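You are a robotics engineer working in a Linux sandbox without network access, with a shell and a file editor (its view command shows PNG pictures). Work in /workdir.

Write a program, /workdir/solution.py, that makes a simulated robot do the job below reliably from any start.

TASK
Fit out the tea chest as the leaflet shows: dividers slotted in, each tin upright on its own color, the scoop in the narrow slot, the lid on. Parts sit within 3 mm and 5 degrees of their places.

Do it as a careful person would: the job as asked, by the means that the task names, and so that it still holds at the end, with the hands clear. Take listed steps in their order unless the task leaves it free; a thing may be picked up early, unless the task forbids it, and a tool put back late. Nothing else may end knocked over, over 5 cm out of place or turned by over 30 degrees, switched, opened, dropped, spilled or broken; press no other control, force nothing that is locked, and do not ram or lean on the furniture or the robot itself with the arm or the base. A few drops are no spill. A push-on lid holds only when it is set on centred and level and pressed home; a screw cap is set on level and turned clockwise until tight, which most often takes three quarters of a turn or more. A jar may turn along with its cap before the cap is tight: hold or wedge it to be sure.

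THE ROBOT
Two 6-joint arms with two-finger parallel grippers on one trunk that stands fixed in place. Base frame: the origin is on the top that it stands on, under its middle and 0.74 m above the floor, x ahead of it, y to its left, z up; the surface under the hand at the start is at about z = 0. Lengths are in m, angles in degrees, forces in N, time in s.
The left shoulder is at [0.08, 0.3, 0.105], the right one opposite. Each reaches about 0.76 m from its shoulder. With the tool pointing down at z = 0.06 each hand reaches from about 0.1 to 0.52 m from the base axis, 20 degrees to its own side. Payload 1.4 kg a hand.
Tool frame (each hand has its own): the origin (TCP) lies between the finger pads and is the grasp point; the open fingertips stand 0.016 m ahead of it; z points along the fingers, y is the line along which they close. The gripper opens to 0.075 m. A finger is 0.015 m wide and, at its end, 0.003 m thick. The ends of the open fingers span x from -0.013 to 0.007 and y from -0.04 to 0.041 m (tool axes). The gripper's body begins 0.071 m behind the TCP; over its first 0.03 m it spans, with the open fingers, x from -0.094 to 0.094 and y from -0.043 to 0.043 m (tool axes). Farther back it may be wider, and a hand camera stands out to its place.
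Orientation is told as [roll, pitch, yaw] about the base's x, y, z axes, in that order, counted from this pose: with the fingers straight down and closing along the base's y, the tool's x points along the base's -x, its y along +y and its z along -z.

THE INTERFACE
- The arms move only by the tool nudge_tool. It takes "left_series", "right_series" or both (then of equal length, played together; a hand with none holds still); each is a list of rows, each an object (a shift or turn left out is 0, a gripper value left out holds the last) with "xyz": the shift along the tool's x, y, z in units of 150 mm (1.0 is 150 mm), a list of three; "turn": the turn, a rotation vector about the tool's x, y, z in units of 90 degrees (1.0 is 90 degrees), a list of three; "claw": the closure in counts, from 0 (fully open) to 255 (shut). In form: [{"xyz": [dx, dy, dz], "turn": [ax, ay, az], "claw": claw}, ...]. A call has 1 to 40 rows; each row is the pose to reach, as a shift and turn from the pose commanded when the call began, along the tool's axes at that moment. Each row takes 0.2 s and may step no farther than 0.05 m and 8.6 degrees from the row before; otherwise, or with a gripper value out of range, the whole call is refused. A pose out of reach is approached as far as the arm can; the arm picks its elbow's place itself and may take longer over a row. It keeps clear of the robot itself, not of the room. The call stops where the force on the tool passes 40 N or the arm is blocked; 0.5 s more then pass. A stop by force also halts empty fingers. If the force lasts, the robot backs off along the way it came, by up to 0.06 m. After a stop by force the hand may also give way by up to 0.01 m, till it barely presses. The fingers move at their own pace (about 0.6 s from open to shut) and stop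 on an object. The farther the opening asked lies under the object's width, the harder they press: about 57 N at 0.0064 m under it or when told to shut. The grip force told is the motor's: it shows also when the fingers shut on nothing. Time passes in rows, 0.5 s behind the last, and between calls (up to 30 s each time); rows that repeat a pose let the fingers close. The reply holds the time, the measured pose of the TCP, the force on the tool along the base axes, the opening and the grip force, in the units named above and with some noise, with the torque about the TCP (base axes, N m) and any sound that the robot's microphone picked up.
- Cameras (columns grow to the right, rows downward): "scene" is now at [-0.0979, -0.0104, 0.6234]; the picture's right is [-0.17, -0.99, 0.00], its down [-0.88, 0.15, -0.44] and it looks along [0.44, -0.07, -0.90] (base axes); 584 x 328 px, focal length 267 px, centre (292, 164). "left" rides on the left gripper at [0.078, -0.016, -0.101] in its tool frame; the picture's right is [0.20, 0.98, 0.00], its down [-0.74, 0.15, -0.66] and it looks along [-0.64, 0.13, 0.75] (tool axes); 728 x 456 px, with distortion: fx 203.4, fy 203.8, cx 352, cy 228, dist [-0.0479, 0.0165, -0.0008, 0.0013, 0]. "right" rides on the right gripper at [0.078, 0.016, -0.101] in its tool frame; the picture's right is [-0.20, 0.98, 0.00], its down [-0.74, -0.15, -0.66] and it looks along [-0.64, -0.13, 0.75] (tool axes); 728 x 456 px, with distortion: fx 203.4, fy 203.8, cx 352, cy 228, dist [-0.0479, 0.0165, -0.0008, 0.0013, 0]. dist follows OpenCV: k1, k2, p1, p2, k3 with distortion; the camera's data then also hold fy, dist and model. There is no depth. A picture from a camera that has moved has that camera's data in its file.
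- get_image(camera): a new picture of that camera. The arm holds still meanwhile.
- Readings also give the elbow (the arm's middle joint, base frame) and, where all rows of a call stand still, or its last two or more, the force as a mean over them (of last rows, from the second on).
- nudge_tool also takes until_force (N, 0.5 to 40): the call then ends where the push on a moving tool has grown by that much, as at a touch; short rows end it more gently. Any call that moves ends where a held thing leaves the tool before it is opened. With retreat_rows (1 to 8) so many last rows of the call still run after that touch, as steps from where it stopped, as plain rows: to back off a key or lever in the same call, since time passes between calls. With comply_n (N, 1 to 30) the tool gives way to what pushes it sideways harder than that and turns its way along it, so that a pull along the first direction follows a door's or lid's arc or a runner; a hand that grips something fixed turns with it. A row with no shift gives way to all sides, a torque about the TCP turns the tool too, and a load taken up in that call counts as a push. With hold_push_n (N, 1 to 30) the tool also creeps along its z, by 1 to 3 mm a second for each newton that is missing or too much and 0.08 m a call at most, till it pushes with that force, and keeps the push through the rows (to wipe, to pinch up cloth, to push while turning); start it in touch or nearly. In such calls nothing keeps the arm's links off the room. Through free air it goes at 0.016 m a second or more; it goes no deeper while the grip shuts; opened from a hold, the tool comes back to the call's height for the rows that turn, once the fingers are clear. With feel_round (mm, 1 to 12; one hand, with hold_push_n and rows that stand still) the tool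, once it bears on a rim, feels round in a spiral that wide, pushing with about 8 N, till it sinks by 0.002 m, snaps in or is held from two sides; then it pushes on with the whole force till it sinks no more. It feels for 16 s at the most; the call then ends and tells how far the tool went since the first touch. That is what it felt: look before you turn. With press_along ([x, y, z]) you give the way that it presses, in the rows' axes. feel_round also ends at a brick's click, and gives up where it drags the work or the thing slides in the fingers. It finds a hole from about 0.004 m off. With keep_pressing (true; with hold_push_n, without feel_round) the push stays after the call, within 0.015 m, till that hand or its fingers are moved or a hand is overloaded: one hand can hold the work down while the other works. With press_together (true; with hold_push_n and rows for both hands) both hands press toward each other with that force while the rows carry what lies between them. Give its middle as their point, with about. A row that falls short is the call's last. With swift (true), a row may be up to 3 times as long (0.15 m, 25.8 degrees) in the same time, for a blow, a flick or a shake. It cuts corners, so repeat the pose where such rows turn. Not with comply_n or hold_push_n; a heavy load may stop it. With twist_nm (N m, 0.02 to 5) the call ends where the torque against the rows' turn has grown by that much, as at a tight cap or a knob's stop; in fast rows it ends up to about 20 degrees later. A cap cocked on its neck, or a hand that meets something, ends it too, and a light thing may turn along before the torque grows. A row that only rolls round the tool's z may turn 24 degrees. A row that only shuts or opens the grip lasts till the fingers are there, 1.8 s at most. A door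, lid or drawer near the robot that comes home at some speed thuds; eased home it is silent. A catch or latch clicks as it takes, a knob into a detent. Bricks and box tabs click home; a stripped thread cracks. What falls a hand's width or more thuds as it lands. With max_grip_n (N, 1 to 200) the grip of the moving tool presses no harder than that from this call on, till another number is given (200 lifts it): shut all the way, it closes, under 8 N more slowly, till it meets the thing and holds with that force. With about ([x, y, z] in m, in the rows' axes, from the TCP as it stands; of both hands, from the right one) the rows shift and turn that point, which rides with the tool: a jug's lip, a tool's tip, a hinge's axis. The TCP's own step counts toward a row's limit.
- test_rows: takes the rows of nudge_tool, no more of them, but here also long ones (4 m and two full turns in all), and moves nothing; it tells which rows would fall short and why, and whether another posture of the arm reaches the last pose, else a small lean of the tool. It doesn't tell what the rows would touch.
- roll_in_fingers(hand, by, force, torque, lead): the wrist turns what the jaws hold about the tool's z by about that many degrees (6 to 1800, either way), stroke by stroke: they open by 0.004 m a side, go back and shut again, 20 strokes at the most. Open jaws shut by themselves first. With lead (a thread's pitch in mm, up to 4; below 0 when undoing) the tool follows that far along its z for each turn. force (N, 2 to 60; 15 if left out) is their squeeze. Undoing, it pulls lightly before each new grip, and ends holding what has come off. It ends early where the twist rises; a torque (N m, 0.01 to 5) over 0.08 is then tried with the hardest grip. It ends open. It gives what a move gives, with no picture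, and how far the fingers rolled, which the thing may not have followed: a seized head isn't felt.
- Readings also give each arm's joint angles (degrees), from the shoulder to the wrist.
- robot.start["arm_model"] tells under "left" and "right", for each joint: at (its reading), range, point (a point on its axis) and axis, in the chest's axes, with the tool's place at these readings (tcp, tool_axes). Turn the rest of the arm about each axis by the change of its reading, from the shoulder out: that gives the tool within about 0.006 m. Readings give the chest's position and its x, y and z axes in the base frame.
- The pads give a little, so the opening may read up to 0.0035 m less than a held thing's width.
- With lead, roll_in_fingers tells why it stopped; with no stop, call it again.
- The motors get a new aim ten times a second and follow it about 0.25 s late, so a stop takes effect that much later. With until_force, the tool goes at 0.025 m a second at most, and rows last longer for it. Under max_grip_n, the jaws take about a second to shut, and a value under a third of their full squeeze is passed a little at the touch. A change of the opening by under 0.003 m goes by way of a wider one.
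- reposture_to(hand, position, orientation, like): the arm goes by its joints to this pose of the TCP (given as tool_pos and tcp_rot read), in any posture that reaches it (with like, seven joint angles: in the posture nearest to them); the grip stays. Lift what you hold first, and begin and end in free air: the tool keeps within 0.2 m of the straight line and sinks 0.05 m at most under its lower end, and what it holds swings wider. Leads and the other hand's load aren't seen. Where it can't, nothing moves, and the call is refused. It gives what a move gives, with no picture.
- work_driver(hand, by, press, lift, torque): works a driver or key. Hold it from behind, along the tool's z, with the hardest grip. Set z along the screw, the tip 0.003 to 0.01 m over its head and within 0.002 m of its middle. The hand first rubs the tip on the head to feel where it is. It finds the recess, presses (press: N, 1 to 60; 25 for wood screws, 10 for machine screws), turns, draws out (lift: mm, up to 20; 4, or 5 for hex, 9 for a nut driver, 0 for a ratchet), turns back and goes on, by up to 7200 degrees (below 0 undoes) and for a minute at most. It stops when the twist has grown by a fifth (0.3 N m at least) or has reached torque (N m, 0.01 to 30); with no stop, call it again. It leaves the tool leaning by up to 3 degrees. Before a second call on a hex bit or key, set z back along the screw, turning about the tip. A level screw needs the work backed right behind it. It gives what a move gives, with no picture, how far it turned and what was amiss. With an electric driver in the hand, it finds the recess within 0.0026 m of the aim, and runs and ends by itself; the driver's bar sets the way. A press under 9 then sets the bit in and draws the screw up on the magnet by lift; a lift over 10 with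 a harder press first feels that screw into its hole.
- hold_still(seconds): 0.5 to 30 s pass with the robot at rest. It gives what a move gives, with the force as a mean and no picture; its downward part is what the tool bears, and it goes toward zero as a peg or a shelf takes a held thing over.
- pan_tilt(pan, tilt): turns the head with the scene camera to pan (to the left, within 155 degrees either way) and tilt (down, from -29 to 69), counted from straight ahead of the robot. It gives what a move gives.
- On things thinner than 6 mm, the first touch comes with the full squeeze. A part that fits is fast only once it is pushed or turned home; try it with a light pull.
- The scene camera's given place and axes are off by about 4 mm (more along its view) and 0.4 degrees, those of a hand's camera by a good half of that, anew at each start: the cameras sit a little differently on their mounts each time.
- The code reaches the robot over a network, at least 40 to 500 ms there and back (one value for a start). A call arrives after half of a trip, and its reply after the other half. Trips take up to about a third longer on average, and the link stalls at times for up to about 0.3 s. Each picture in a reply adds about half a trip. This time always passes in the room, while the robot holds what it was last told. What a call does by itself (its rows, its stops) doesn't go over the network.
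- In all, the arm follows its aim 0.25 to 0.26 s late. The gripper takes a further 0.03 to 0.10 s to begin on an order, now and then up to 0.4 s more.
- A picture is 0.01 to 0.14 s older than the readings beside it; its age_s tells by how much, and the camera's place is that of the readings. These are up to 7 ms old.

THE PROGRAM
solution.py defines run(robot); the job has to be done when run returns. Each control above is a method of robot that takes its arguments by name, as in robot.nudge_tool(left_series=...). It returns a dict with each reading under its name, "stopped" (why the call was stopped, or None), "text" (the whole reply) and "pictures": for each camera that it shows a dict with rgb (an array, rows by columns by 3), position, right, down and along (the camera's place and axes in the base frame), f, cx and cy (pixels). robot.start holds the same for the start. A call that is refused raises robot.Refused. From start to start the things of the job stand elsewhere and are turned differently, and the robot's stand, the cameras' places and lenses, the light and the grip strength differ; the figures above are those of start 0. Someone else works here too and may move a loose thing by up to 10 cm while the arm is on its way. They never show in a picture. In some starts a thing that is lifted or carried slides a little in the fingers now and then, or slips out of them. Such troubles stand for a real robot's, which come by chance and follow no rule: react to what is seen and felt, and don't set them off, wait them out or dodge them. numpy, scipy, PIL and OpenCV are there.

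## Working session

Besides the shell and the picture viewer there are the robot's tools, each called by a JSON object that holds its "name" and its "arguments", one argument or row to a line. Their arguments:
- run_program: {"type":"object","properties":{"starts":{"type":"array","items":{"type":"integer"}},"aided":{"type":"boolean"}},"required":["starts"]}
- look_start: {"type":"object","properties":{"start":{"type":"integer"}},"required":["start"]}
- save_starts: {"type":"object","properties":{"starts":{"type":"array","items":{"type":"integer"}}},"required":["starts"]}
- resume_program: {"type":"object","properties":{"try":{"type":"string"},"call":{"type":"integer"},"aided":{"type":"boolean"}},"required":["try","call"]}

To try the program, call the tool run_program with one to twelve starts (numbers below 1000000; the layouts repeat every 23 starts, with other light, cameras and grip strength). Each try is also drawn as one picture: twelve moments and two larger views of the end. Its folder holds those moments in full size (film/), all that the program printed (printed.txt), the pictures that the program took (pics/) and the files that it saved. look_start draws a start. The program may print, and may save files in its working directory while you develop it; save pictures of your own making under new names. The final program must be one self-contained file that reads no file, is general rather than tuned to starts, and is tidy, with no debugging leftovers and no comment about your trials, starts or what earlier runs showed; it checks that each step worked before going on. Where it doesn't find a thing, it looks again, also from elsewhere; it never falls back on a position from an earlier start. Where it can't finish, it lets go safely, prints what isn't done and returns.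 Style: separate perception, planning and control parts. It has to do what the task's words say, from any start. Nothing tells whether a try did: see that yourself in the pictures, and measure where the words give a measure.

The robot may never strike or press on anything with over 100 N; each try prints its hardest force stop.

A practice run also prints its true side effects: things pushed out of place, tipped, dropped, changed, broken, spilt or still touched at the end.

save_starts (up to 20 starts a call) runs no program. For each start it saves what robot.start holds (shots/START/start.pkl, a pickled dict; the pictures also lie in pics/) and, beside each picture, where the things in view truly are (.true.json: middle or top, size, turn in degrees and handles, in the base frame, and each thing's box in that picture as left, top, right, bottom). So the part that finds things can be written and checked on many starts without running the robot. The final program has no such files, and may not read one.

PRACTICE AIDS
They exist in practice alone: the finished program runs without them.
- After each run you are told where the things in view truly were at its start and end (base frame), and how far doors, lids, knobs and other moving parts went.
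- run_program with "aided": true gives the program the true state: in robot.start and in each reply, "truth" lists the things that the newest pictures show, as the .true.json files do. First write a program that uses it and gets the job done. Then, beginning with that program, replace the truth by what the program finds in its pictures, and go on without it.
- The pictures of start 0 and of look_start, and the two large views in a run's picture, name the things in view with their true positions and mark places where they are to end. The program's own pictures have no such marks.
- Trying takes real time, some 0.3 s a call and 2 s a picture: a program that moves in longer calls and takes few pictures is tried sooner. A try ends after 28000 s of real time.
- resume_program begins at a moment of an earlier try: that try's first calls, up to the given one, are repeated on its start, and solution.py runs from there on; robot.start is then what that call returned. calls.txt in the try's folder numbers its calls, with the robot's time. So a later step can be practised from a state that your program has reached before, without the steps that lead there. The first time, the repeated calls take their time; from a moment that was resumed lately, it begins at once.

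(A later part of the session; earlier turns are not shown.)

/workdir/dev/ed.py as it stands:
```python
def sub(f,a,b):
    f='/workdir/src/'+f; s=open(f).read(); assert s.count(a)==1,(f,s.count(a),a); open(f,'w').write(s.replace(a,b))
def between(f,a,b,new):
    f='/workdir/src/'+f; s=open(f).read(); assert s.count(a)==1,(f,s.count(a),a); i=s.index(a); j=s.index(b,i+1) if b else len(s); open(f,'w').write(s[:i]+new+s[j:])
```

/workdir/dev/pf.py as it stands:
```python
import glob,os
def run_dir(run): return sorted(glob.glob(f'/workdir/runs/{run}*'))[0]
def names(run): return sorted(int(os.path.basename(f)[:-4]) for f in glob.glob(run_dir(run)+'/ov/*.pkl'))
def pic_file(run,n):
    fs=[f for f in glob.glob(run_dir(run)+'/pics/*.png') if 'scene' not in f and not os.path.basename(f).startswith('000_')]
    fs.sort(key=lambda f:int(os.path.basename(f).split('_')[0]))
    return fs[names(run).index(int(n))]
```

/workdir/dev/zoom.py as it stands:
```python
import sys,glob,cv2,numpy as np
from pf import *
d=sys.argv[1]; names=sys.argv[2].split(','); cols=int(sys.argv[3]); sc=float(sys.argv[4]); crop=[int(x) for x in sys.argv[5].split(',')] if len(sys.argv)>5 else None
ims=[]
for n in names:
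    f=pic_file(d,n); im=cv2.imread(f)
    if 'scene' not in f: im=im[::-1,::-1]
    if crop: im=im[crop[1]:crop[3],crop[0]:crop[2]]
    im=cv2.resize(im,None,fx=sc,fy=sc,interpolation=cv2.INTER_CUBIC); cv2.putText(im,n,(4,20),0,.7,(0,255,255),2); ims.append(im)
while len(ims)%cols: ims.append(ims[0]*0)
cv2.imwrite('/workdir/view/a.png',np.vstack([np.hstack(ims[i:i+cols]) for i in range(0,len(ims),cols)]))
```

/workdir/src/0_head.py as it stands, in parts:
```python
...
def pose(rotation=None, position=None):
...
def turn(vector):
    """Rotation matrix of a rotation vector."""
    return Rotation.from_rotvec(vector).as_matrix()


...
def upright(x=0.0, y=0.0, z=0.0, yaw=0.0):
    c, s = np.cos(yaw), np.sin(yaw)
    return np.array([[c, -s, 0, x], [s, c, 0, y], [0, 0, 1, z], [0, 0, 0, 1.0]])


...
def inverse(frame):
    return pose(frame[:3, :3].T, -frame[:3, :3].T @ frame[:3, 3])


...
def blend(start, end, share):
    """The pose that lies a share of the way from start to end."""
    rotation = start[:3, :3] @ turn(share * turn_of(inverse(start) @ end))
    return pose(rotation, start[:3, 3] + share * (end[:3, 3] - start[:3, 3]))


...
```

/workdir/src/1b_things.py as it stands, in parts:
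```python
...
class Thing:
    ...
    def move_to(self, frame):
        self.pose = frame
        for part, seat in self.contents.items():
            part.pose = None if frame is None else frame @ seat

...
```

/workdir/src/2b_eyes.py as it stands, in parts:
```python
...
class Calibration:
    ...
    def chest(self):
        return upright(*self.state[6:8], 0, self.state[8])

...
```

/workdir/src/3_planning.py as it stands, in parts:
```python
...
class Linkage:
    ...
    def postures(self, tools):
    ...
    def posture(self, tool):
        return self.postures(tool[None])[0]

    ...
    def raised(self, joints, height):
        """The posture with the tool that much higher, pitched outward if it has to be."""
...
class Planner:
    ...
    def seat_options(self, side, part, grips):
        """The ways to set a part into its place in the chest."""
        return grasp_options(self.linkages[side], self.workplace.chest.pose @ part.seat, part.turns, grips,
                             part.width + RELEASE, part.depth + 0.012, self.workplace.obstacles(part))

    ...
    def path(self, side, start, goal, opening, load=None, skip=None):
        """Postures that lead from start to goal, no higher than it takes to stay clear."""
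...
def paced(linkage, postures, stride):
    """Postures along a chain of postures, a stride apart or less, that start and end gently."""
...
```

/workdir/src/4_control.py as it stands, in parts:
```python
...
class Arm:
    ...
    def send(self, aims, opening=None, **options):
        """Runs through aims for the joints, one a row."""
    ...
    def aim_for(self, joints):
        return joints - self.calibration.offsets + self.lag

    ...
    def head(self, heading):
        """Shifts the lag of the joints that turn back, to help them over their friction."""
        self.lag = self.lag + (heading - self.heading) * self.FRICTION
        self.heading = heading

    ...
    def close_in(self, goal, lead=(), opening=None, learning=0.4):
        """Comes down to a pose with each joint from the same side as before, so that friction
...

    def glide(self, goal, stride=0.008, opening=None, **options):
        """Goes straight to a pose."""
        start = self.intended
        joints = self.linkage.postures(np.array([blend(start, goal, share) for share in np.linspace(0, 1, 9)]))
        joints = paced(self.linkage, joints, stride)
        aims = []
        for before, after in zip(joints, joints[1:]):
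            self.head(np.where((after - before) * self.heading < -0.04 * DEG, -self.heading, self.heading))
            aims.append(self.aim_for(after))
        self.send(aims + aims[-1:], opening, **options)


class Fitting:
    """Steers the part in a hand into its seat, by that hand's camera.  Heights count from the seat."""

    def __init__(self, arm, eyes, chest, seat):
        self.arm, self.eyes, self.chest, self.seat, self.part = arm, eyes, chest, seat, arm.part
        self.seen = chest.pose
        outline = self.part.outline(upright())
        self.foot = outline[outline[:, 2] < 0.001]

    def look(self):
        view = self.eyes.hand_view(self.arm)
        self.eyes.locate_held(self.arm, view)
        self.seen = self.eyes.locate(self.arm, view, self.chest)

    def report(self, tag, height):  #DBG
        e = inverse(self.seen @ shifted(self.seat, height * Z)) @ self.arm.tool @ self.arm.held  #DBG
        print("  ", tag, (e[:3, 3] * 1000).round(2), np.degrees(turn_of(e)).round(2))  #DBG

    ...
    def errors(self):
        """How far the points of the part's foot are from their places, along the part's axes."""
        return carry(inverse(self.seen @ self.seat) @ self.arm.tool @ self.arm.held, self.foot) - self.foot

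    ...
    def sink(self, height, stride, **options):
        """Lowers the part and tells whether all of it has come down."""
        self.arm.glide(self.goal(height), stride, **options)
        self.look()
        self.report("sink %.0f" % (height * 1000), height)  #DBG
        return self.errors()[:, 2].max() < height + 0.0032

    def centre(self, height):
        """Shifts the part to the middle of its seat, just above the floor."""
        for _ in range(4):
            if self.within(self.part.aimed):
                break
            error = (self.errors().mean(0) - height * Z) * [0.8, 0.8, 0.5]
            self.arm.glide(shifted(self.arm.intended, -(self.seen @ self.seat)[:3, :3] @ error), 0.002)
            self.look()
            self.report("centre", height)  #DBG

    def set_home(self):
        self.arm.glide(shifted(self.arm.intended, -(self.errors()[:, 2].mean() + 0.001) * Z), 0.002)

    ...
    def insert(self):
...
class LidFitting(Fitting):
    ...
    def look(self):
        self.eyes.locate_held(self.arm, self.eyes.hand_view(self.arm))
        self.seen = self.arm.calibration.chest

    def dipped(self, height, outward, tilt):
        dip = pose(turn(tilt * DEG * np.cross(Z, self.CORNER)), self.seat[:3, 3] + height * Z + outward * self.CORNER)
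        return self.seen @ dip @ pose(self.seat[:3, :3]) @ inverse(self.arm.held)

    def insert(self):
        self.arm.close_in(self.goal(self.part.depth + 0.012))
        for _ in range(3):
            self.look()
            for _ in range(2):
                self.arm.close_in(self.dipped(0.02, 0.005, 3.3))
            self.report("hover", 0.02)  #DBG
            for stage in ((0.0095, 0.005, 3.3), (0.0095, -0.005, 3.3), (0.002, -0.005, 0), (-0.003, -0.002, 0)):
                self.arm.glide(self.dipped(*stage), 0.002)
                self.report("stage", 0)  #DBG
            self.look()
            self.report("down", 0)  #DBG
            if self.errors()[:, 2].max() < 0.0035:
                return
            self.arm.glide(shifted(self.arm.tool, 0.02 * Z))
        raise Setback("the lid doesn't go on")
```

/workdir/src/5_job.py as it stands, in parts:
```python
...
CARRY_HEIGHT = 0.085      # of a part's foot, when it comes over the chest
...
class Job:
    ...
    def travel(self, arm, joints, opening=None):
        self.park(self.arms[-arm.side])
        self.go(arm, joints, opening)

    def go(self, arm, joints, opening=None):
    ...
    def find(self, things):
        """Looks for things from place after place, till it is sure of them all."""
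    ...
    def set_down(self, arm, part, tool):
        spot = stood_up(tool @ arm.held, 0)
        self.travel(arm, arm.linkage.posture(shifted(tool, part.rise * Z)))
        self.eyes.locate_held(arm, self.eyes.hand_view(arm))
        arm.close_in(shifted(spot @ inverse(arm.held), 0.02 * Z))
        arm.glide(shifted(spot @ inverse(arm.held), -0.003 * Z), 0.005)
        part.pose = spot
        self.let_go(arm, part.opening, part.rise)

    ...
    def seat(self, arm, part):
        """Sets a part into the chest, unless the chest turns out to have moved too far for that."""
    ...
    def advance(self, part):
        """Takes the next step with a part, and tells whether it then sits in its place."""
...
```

View /workdir/view/a.png

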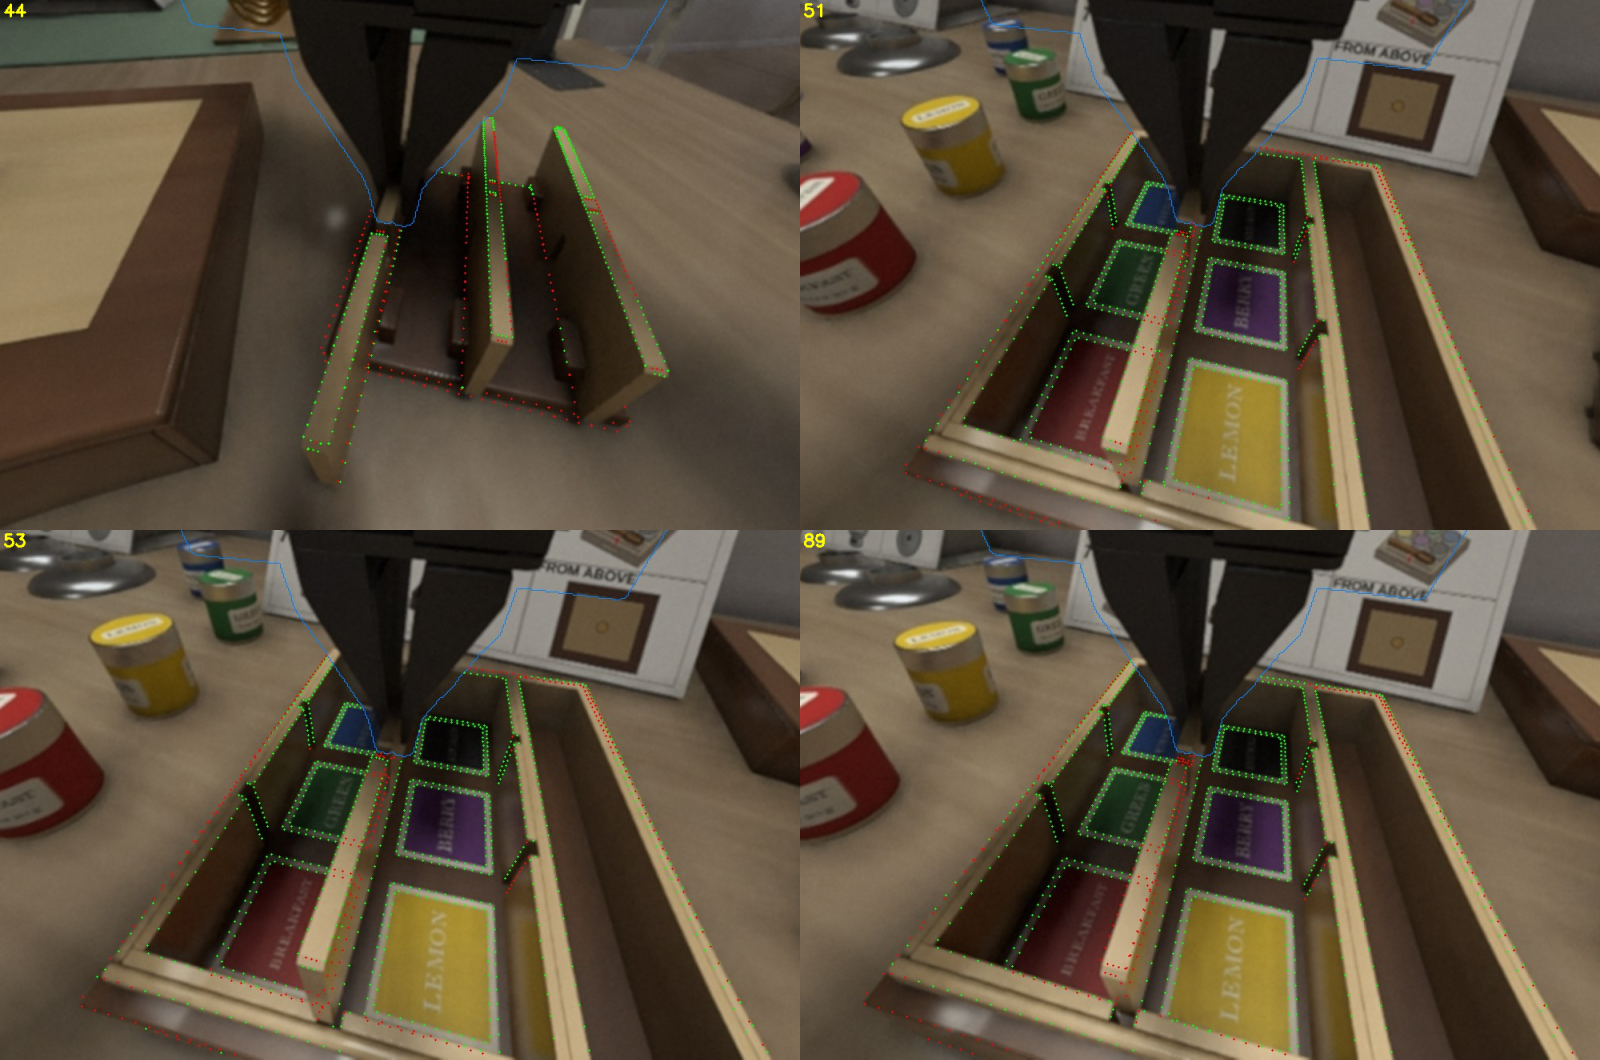

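```bash
cd /workdir; python dev/zoom.py 021_start55 51,53,63,65,71,73,79,81 4 6 300,390,375,456
```

```text
(no output)
```

View /workdir/view/a.png

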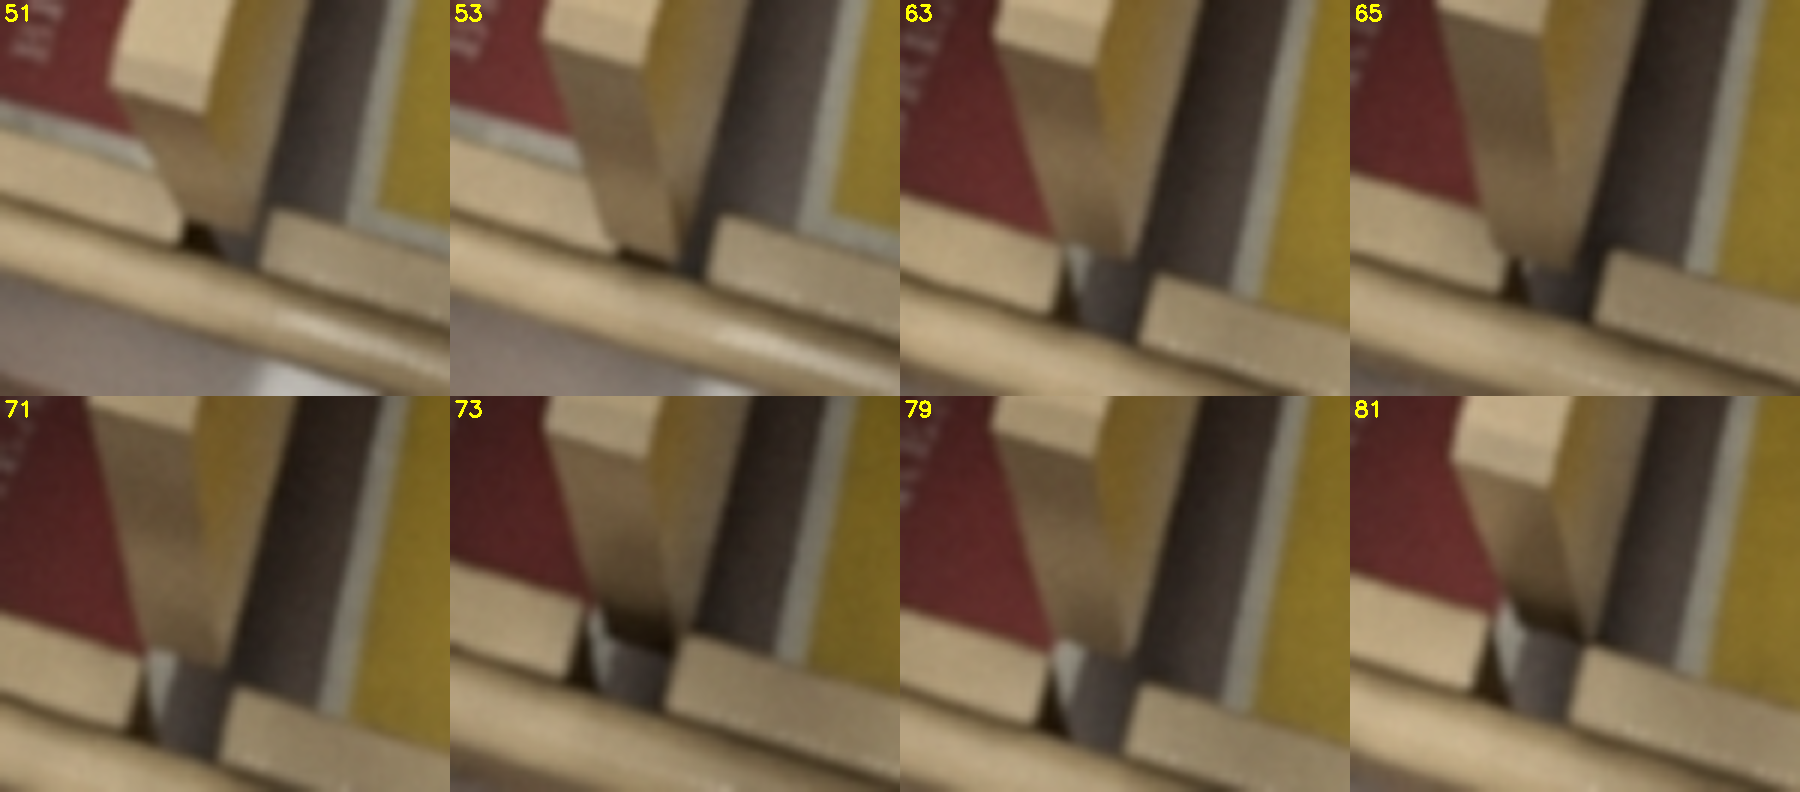

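```bash
cd /workdir/dev
python - <<'E'
from ed import *
between('4_control.py','    def glide(self','\n\nclass Fitting','''    def glide(self, *goals, stride=0.008, **options):
        """Goes straight from pose to pose."""
        aims = []
        for start, goal in zip((self.intended, *goals), goals):
            line = np.array([blend(start, goal, share) for share in np.linspace(0, 1, 9)])
            joints = paced(self.linkage, self.linkage.postures(line), stride)
            for before, after in zip(joints, joints[1:]):
                self.head(np.where((after - before) * self.heading < -0.04 * DEG, -self.heading, self.heading))
                aims.append(self.aim_for(after))
        self.send(aims + aims[-1:], **options)
''')
s=open('/workdir/src/4_control.py').read()
s=s.replace("self.arm.glide(self.goal(height), stride, **options)","self.arm.glide(self.goal(height), stride=stride, **options)").replace("@ error), 0.002)","@ error), stride=0.002)").replace("+ 0.001) * Z), 0.002)","+ 0.001) * Z), stride=0.002)").replace("self.dipped(*stage), 0.002)","self.dipped(*stage), stride=0.002)")
open('/workdir/src/4_control.py','w').write(s)
sub('5_job.py','-0.003 * Z), 0.005)','-0.003 * Z), stride=0.005)')
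E
cat > x4.py <<'E'
from lib import *
def main(robot):
    J=Job(robot); w=J.workplace
    J.find([w.chest,w.lid,w.rest]); part=w.dividers[0]
    for _ in range(4):
        try:
            if not any(a.part for a in J.arms.values()): J.advance(part)
        except Lost as e: print(e); e.thing.move_to(None)
    arm=next(a for a in J.arms.values() if a.part)
    tool=J.planner.seat_options(arm.side,part,inverse(arm.held)[None])[0].tool; seat=inverse(w.chest.pose)@tool@arm.held
    J.travel(arm,arm.linkage.raised(arm.linkage.posture(tool),CARRY_HEIGHT-seat[2,3]))
    F=Fitting(arm,J.eyes,w.chest,seat); F.look(); D=part.depth
    arm.close_in(F.goal(D+.022)); F.look()
    def at(h,x=0,y=0,lean=0): return F.seen@F.seat@pose(turn(-lean*DEG*X),[x*1e-3,y*1e-3,D+h*1e-3])@inverse(arm.held)
    def rep(tag,h):
        F.look(); s=F.seat; F.seat=seat; F.report(tag,D); e=F.errors(); F.seat=s
        print('      ends z',((e[[F.foot[:,0].argmin(),F.foot[:,0].argmax()],2]-D)*1e3).round(1),'y',(e[[F.foot[:,0].argmin(),F.foot[:,0].argmax()],1]*1e3).round(1),'chest',(w.chest.pose[:2,3]*1e3).round(1))
    trials=[('steps',1.5,0,8,2.5),('steps',-1.5,0,8,2.5),('sweep',1.5,0,8,2.5),('sweep',0,.7,8,2.5),('sweep',0,0,8,2.5),
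            ('lean',0,0,6,2),('lean',-1.2,0,6,2),('lean',1.2,0,6,2),('lean',0,.6,6,2),('lean',0,-.6,6,2),
            ('sweep',-1.5,0,5,1.5),('sweep',0,-.7,5,1.5),('sweep',1.5,0,5,1.5)]
    for kind,dy,yaw,A,ov in trials:
        print('TRIAL',kind,dy,yaw,A,ov)
        F.seat=seat@upright(0,dy*1e-3,0,yaw*DEG)
        if kind=='lean':
            for _ in range(2): arm.close_in(at(6,0,-2,10)); F.look()
            rep('hover',0)
            arm.glide(at(-ov+.4,0,-2,10),stride=.002); rep('touch',0)
            arm.glide(at(-ov,0,A,10),stride=.002); rep('drag',0)
            arm.glide(at(-3,0,A/2,3),at(-5,0,0,0),stride=.002); rep('END',0)
        else:
            for _ in range(2): arm.close_in(at(6)); F.look()
            rep('hover',0)
            if kind=='steps':
                arm.glide(at(-ov),stride=.002); rep('touch',0); s=-np.sign(dy)
                for a in (3,6,9): arm.glide(at(-ov,0,s*a),stride=.002); rep(f'drag{a}',0)
                arm.glide(at(-ov),at(-5),stride=.002)
            else: arm.glide(at(-ov),at(-ov,0,A),at(-ov-.5,0,-A),at(-ov-1),at(-5),stride=.002)
            rep('END',0)
        F.seat=seat; arm.glide(at(12)); F.look()
E
cat > ../solution.py <<'E'
import sys; sys.path.insert(0,'/workdir/dev')
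import debug, x4
def run(robot): debug.go(robot, x4.main)
E
python -c "import x4"
```

```text
(no output)
```

{"name": "run_program", "arguments": {
  "starts": [46,55]
}}

```text
start 46: the program ran to its end; ended at 258 s after 175 calls; force stops 0; side effects: tc long is still touched; picture: runs/022_start46/film.png
truly, at the start (base frame, m): tea chest middle [0.235, -0.176, 0.023], turned 91.0 degrees; long divider middle [0.226, -0.417, 0.027], turned -87.0 degrees; short divider middle [0.19, -0.419, 0.027], turned -87.0 degrees; short divider middle [0.154, -0.421, 0.027], turned -87.0 degrees; red tea tin middle [0.317, -0.002, 0.03], turned -50.0 degrees; green tea tin middle [0.071, 0.092, 0.03], turned -37.0 degrees; blue tea tin middle [0.302, 0.17, 0.03], turned -17.0 degrees; yellow tea tin middle [0.427, 0.166, 0.03], turned 22.0 degrees; purple tea tin middle [0.067, -0.091, 0.03], turned 161.0 degrees; black tea tin middle [0.403, -0.082, 0.03], turned 121.0 degrees; tea scoop middle [0.215, 0.107, 0.009], turned 108.0 degrees; tea chest lid middle [0.37, -0.385, 0.032], turned -90.0 degrees; large tier middle [0.37, 0.37, 0.017], turned -90.0 degrees; small tier middle [0.205, 0.36, 0.017], turned -90.0 degrees; leaflet middle [0.569, -0.13, 0.133], turned -90.0 degrees; medium tier middle [0.39, 0.535, 0.017], turned -90.0 degrees
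truly, at the end (base frame, m): tea chest middle [0.235, -0.176, 0.023], turned 91.0 degrees; long divider middle [0.215, -0.175, 0.077], turned 90.0 degrees; short divider middle [0.19, -0.419, 0.027], turned -88.0 degrees; red tea tin middle [0.317, -0.002, 0.03], turned -50.0 degrees; green tea tin middle [0.071, 0.092, 0.03], turned -37.0 degrees; blue tea tin middle [0.302, 0.17, 0.03], turned -17.0 degrees; yellow tea tin middle [0.427, 0.166, 0.03], turned 22.0 degrees; purple tea tin middle [0.067, -0.091, 0.03], turned 161.0 degrees; black tea tin middle [0.403, -0.082, 0.03], turned 121.0 degrees; tea scoop middle [0.215, 0.107, 0.009], turned 108.0 degrees; tea chest lid middle [0.37, -0.385, 0.032], turned -90.0 degrees; divider rest middle [0.19, -0.419, 0.01], turned -88.0 degrees; leaflet middle [0.569, -0.13, 0.133], turned -90.0 degrees

start 55: the program ran to its end; ended at 323 s after 176 calls; force stops 0; side effects: tc long is still touched; picture: runs/022_start55/film.png
truly, at the start (base frame, m): tea chest middle [0.254, 0.184, 0.023], turned 11.0 degrees; long divider middle [0.303, -0.063, 0.027], turned -118.0 degrees; short divider middle [0.271, -0.046, 0.027], turned -118.0 degrees; short divider middle [0.24, -0.028, 0.027], turned -118.0 degrees; red tea tin middle [0.185, 0.375, 0.03], turned -148.0 degrees; green tea tin middle [0.378, 0.426, 0.03], turned 89.0 degrees; blue tea tin middle [0.451, 0.54, 0.03], turned -3.0 degrees; yellow tea tin middle [0.271, 0.398, 0.03], turned -16.0 degrees; purple tea tin middle [0.221, 0.562, 0.03], turned 143.0 degrees; black tea tin middle [0.629, 0.542, 0.03], turned -104.0 degrees; tea scoop middle [0.103, 0.463, 0.009], turned -19.0 degrees; tea chest lid middle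 [0.463, -0.097, 0.032], turned -4.0 degrees; candelabra arm middle [0.349, -0.416, 0.051], turned 0.0 degrees; candelabra arm middle [0.349, -0.463, 0.051], turned 0.0 degrees; small tier middle [0.255, 0.71, 0.017], turned -90.0 degrees; candelabra arm middle [0.349, -0.51, 0.051], turned 0.0 degrees
truly, at the end (base frame, m): tea chest middle [0.254, 0.184, 0.023], turned 11.0 degrees; long divider middle [0.253, 0.205, 0.079], turned 11.0 degrees; short divider middle [0.272, -0.046, 0.027], turned -119.0 degrees; short divider middle [0.241, -0.029, 0.027], turned -119.0 degrees; red tea tin middle [0.185, 0.375, 0.03], turned -148.0 degrees; green tea tin middle [0.378, 0.426, 0.03], turned 89.0 degrees; blue tea tin middle [0.451, 0.54, 0.03], turned -3.0 degrees; yellow tea tin middle [0.271, 0.398, 0.03], turned -16.0 degrees; purple tea tin middle [0.221, 0.562, 0.03], turned 143.0 degrees; tea scoop middle [0.103, 0.463, 0.009], turned -19.0 degrees; tea chest lid middle [0.463, -0.097, 0.032], turned -4.0 degrees; divider rest middle [0.272, -0.046, 0.01], turned -119.0 degrees; leaflet middle [0.534, 0.235, 0.133], turned -87.0 degrees
```

```bash
cd /workdir; for s in 46 55; do echo "=== $s"; grep -E "TRIAL|hover|touch|drag|END|ends z|SLID|Error|real" runs/022_start$s/trace.txt | sed 's/  */ /g; s/\[ /[/g' | awk '/ends z/{sub(/chest.*/,""); printf "  %s\n",$0; next} /TRIAL|SLID|Error|real/{print; next} {printf "%s",$0}' | cut -c1-130; done
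```

```text
=== 46
TRIAL steps 1.5 0 8 2.5
 hover [0.29 1.5 5.89] [-0.03 0.19 -0.1 ]   ends z [6.2 5.6] y [1.7 1.4] 
 touch [-0.49 2.15 0.21] [-0.11 0.32 -0.11]   ends z [0.7 -0.3] y [2.3 2. ] 
 drag3 [-0.77 1.6 0.21] [0.46 0.3 -0.39]   ends z [0.6 -0.3] y [2.2 1. ] 
 drag6 [-1.93 0.26 -0.33] [1. 0.54 -0.7 ]   ends z [0.4 -1.2] y [1.3 -0.8] 
 drag9 [-1.75 0.11 -0.47] [1.68 0.29 -0.75]   ends z [-0.1 -1. ] y [1.2 -1. ] 
 END [-0.49 0.21 -3.44] [-0.45 0.05 -0.31]   ends z [-3.3 -3.5] y [0.7 -0.3] 
 [039] held SLID 0.68 / 0.82 n 88 tries 2 d [0.1 0. 1.3] [-0. 3.4 0. ]
TRIAL steps -1.5 0 8 2.5
 hover [-0.22 -0.46 6.17] [0.13 0.15 -0.14]   ends z [6.4 5.9] y [-0.3 -0.7] 
 touch [-0.32 -0.42 -2.15] [0.05 0.14 -0.13]   ends z [-1.9 -2.4] y [-0.2 -0.6] 
 drag3 [-0.89 0.52 -1.72] [-0.45 -0.01 0.04]   ends z [-1.7 -1.7] y [0.5 0.6] 
 drag6 [-0.87 1.08 -1.71] [-0.94 0.05 0.38]   ends z [-1.6 -1.7] y [0.5 1.6] 
 drag9 [-0.42 2.19 -1.8 ] [-1.24 0.25 1.05]   ends z [-1.4 -2.1] y [0.6 3.8] 
 END [-0.66 0.21 -5.31] [0.18 0.49 -0.22]   ends z [-4.6 -6.1] y [0.5 -0.1] 
TRIAL sweep 1.5 0 8 2.5
 hover [-0.33 1.14 5.83] [0.03 -0.11 0.08]   ends z [5.7 6. ] y [1. 1.3] 
 END [-1.33 -1.06 -2.84] [-0.63 0.47 -0.55]   ends z [-2.1 -3.5] y [-0.2 -1.9] 
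TRIAL sweep 0 0.7 8 2.5
 hover [0.12 -0.37 5.18] [-0.27 0.11 0.79]   ends z [5.4 5. ] y [-1.6 0.8] 
 END [0.75 0.24 -3.76] [-0.28 -0.25 0.12]   ends z [-4.1 -3.4] y [0.1 0.4] 
TRIAL sweep 0 0 8 2.5
 hover [0.28 0.41 5.26] [0.34 -0.09 -0.11]   ends z [5.1 5.4] y [0.6 0.2] 
 END [-0.47 -0.06 -3.8 ] [-0.19 -0.1 -0.29]   ends z [-3.9 -3.6] y [0.4 -0.5] 
TRIAL lean 0 0 6 2
 hover [-0.35 -1.36 6.04] [-9.86 -0.29 0.06]   ends z [6. 6.9] y [-1.4 -1.2] 
 touch [-0.88 -2.03 -0.13] [-10.28 0.41 -0.02]   ends z [0.9 -0.3] y [-1.9 -2.1] 
 drag [-0.69 2.07 -0.17] [-11.18 0.36 0.82]   ends z [1. -0.3] y [0.9 3.3] 
 END [0.93 -0.95 -3.46] [-0.18 -0.04 -0.32]   ends z [-3.5 -3.4] y [-0.5 -1.4] 
TRIAL lean -1.2 0 6 2
 hover [-0.72 -2.76 5.79] [-9.94 0.24 0.2 ]   ends z [6.6 5.8] y [-3. -2.5] 
 touch [-0.79 -2.85 -0.03] [-9.9 0.4 -0.08]   ends z [1. -0.2] y [-2.6 -3. ] 
 drag [-1.61 1.49 -0.23] [-10.89 0.18 0.61]   ends z [0.6 -0.1] y [0.6 2.4] 
 END [1.28 -0.83 -3.14] [-0.42 0.02 -0.19]   ends z [-3.1 -3.1] y [-0.5 -1.1] 
TRIAL lean 1.2 0 6 2
 hover [0.22 -0.26 6.29] [-9.89 -0.22 -0.01]   ends z [6.4 7. ] y [-0.2 -0.2] 
 touch [-0.87 -0.37 -1.2 ] [-10.08 0.34 -0.01]   ends z [-0.3 -1.3] y [-0.3 -0.4] 
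 drag [-1.15 2.11 0.13] [-11.49 0.21 0.75]   ends z [1.1 0.2] y [1.1 3.2] 
 END [1.1 -0.22 -3.51] [-0.85 0. -0.36]   ends z [-3.5 -3.5] y [0.3 -0.8] 
TRIAL lean 0 0.6 6 2
 hover [0.93 -1.75 6.75] [-9.69 -0.11 0.82]   ends z [7.1 7.2] y [-3. -0.5] 
 touch [-2.15 -1.59 -0.35] [-10.31 0.43 0.53]   ends z [0.8 -0.6] y [-2.3 -0.8] 
 drag [-1.25 2.11 -0.47] [-11.13 0.19 1.14]   ends z [0.5 -0.4] y [0.5 3.8] 
 END [-0.22 -0.51 -4.08] [-0.7 0.18 0.03]   ends z [-3.8 -4.3] y [-0.6 -0.5] 
TRIAL lean 0 -0.6 6 2
 hover [-0.61 -2.1 5.47] [-9.84 0.27 -0.29]   ends z [6.3 5.5] y [-1.6 -2.5] 
 touch [-0.42 -1.38 -3.06] [-9.97 0.06 -0.76]   ends z [-2.6 -2.6] y [-0.2 -2.5] 
 drag [0.69 0.5 -0.83] [-11.33 -0.04 0.12]   ends z [-0.4 -0.3] y [0.4 0.7] 
 END [-0.07 -0.9 -3.61] [-0.57 -0.15 -0.96]   ends z [-3.8 -3.4] y [0.5 -2.3] 
TRIAL sweep -1.5 0 5 1.5
 hover [0.29 -1.57 7.02] [-0.1 -0.1 -0. ]   ends z [6.9 7.2] y [-1.6 -1.6] 
 END [0.8 -1.2 -3.9] [-0.45 0. -0.41]   ends z [-3.9 -3.9] y [-0.6 -1.8] 
TRIAL sweep 0 -0.7 5 1.5
 hover [0.47 -0.02 6.18] [-0.15 -0.24 -0.65]   ends z [5.8 6.6] y [1. -1.] 
 END [-2.33 -0.55 -1.59] [-0.69 0.68 -1.14]   ends z [-0.6 -2.6] y [1.2 -2.3] 
TRIAL sweep 1.5 0 5 1.5
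 hover [0.03 0.97 6.27] [0.07 0.07 -0.18]   ends z [6.4 6.2] y [1.2 0.7] 
 [173] held SLID 0.33 / 0.74 n 85 tries 13 d [-0.2 0. -1.6] [-0. 2. 0.]
 END [-2.93 -1.46 -1.88] [-1.13 2.71 0.41]   ends z [2.2 -5.9] y [-2. -0.9] 
real time 291
=== 55
 [021] held SLID 0.76 / 0.90 n 85 tries 2 d [0.7 -0. -1.2] [-0. 0. -0.]
TRIAL steps 1.5 0 8 2.5
 hover [0.18 1.53 5.28] [0.06 -0.09 0.08]   ends z [5.1 5.4] y [1.4 1.6] 
 touch [-0.53 1.86 0.84] [-0.08 0.24 -0.14]   ends z [1.2 0.5] y [2.1 1.7] 
 drag3 [-0.43 1.73 0.8 ] [0.77 0.24 -0.23]   ends z [1.1 0.4] y [2.1 1.4] 
 drag6 [-0.25 1.5 0.71] [1.34 0.05 -0.28]   ends z [0.7 0.6] y [1.9 1.1] 
 [036] held SLID 0.22 / 0.82 n 82 tries 13 d [0.3 0. -0.3] [-0. 3. 0.]
 drag9 [-2.07 0.47 -0.71] [2.02 2.74 -0.46]   ends z [3.3 -4.9] y [1.1 -0.1] 
 [038] held SLID 0.15 / 0.81 n 80 tries 13 d [0.6 -0. -1. ] [-0. 3.4 -0. ]
 END [-3.02 0.58 -3.37] [-0.08 3.6 -0.46]   ends z [2. -8.8] y [1.3 -0.1] 
TRIAL steps -1.5 0 8 2.5
 hover [0.71 -1.28 6.09] [0.01 0.07 -0.06]   ends z [6.2 6. ] y [-1.2 -1.4] 
 [047] held SLID 0.69 / 0.82 n 79 tries 2 d [-0.1 -0. 0.1] [-0. -1.2 -0. ]
 touch [0.78 -0.65 -1.11] [0.05 -1.08 -0.1 ]   ends z [-2.7 0.5] y [-0.5 -0.8] 
 drag3 [2.21 -0.76 -0.4 ] [-0.17 -0.62 -0.14]   ends z [-1.3 0.5] y [-0.6 -1. ] 
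 drag6 [2.17 0.31 -0.5 ] [-0.88 -0.71 -0.26]   ends z [-1.5 0.6] y [0.7 -0.1] 
 drag9 [2.54 1.98 -0.46] [-1.48 -0.68 -0.56]   ends z [-1.4 0.6] y [2.8 1.2] 
 [055] held SLID 0.50 / 0.80 n 78 tries 13 d [0.1 0. 0.1] [-0. -1.9 -0. ]
 END [3.3 0.47 -3.68] [0.48 -2.57 0.26]   ends z [-7.6 0.2] y [0.1 0.8] 
TRIAL sweep 1.5 0 8 2.5
 hover [-0.06 1.07 5.38] [-0.11 0.11 0.03]   ends z [5.5 5.2] y [1. 1.1] 
 END [3.07 -2.8 -1.24] [-0.98 -0.73 -0.22]   ends z [-2.3 -0.1] y [-2.5 -3.1] 
TRIAL sweep 0 0.7 8 2.5
 hover [0.21 0.35 6.25] [-0.1 -0.21 0.77]   ends z [5.9 6.6] y [-0.8 1.5] 
 END [2.83 -1.94 -1.82] [-0.39 -0.97 0.42]   ends z [-3.3 -0.3] y [-2.6 -1.3] 
TRIAL sweep 0 0 8 2.5
 hover [-0.08 -0.18 6.2 ] [0.02 0. 0.1 ]   ends z [6.2 6.2] y [-0.3 -0. ] 
 END [3.28 -1.27 -1.97] [-0.17 -0.81 -0.06]   ends z [-3.2 -0.7] y [-1.2 -1.4] 
TRIAL lean 0 0 6 2
 hover [-0.96 -2.05 6.3 ] [-10.01 0.24 0.05]   ends z [7.1 6.4] y [-2.1 -2. ] 
 touch [-0.83 -2.49 0.89] [-10.26 0.26 -0.15]   ends z [1.7 1. ] y [-2.2 -2.7] 
 drag [-1.59 0.18 0.26] [-11.56 0.08 -0.04]   ends z [0.9 0.6] y [0.3 0.2] 
 END [-1.71 -0.14 -4.49] [-0.4 0.69 -0.06]   ends z [-3.4 -5.5] y [-0. -0.2] 
TRIAL lean -1.2 0 6 2
 hover [0.24 -2.93 5.17] [-9.98 0.03 0. ]   ends z [5.7 5.6] y [-2.9 -2.9] 
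 touch [2. -3.73 0.43] [-10.16 -0.32 -0.07]   ends z [0.4 1.4] y [-3.6 -3.8] 
 drag [2.14 2.6 0.05] [-11.03 -0.73 -0.12]   ends z [-0.6 1.6] y [2.7 2.6] 
 END [3.21 0.71 -1.62] [0.3 -0.78 0. ]   ends z [-2.8 -0.5] y [0.7 0.7] 
TRIAL lean 1.2 0 6 2
 hover [0.16 -1.06 6.35] [-10.22 -0.02 0.15]   ends z [6.8 6.8] y [-1.2 -0.8] 
 touch [0.17 -0.77 -0.25] [-10.17 -0.04 -0.08]   ends z [0.1 0.3] y [-0.6 -0.8] 
 drag [0.55 6.42 -0.68] [-10.37 -0.42 -0.32]   ends z [-0.9 0.4] y [6.9 6. ] 
 END [2.9 2.48 -1.52] [0.21 -0.69 -0.08]   ends z [-2.6 -0.5] y [2.6 2.4] 
TRIAL lean 0 0.6 6 2
 hover [0.32 -2.34 6.33] [-10.26 -0.38 0.58]   ends z [6.3 7.3] y [-3.2 -1.4] 
 touch [2.03 -2.76 -0.61] [-10.34 -0.19 0.64]   ends z [-0.4 0. ] y [-3.7 -1.7] 
 drag [1.69 5.23 -1.22] [-10.43 -0.8 0.61]   ends z [-1.9 0.3] y [4.3 6.3] 
 END [3.16 1.04 -2.29] [0.2 -0.73 0.63]   ends z [-3.4 -1.2] y [0.1 2. ] 
TRIAL lean 0 -0.6 6 2
 hover [-0.13 -1.59 5.63] [-9.91 0.38 -0.57]   ends z [6.6 5.6] y [-0.6 -2.5] 
 touch [0.97 -2.28 -1.06] [-10.01 0.03 -0.66]   ends z [-0.7 -0.6] y [-1.3 -3.2] 
 drag [1.19 4.75 -0.63] [-10.34 -0.34 -0.77]   ends z [-0.8 0.4] y [5.9 3.7] 
 END [3.02 -0.24 -2.49] [-0.03 -0.79 -0.52]   ends z [-3.7 -1.3] y [0.5 -1. ] 
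TRIAL sweep -1.5 0 5 1.5
 hover [-0.02 -1.61 6.08] [-0.07 -0.11 0.04]   ends z [5.9 6.3] y [-1.7 -1.6] 
 [156] held SLID 0.58 / 0.84 n 82 tries 13 d [-1. 0. 0.7] [-0. -1.7 -0. ]
 END [2.14 -3.14 -3.54] [-0.22 -1.88 -0.26]   ends z [-6.4 -0.7] y [-2.8 -3.5] 
TRIAL sweep 0 -0.7 5 1.5
 hover [0.37 0.27 6. ] [-0.02 0.14 -0.49]   ends z [6.2 5.8] y [1. -0.5] 
 END [1.81 -1.99 -3.45] [-0.55 -0.45 -0.92]   ends z [-4.1 -2.7] y [-0.6 -3.4] 
TRIAL sweep 1.5 0 5 1.5
 hover [0.64 1.42 5.75] [0.13 0.1 0.16]   ends z [5.9 5.6] y [1.2 1.7] 
 END [1.23 0.47 -3.91] [-0.46 -0.48 -0.15]   ends z [-4.6 -3.2] y [0.7 0.2] 
real time 328
```

```bash
cd /workdir; wc -l src/*.py dev/*.py
```

```text
   103 src/0_head.py
   315 src/1_parts.py
   184 src/1b_things.py
   251 src/2_perception.py
   256 src/2b_eyes.py
   282 src/3_planning.py
   243 src/4_control.py
   259 src/5_job.py
    26 dev/cal.py
    26 dev/cal2.py
    67 dev/cal_chest.py
    38 dev/cal_finger.py
    37 dev/cal_tin.py
    33 dev/col.py
    61 dev/debug.py
     4 dev/ed.py
    26 dev/harness.py
    43 dev/kin.py
    77 dev/lib.py
    14 dev/mont.py
    10 dev/ov.py
     7 dev/pf.py
    34 dev/probe.py
    21 dev/t1.py
    16 dev/t10.py
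    26 dev/t11.py
    10 dev/t12.py
     9 dev/t13.py
    25 dev/t14.py
    14 dev/t15.py
    18 dev/t16.py
    13 dev/t2.py
    19 dev/t3.py
     7 dev/t4.py
    24 dev/t5.py
    10 dev/t6.py
    33 dev/t7.py
    21 dev/t8.py
    12 dev/t9.py
    72 dev/vis.py
    33 dev/x1.py
    25 dev/x2.py
     6 dev/x3.py
    39 dev/x4.py
    11 dev/zoom.py
  2860 total
```

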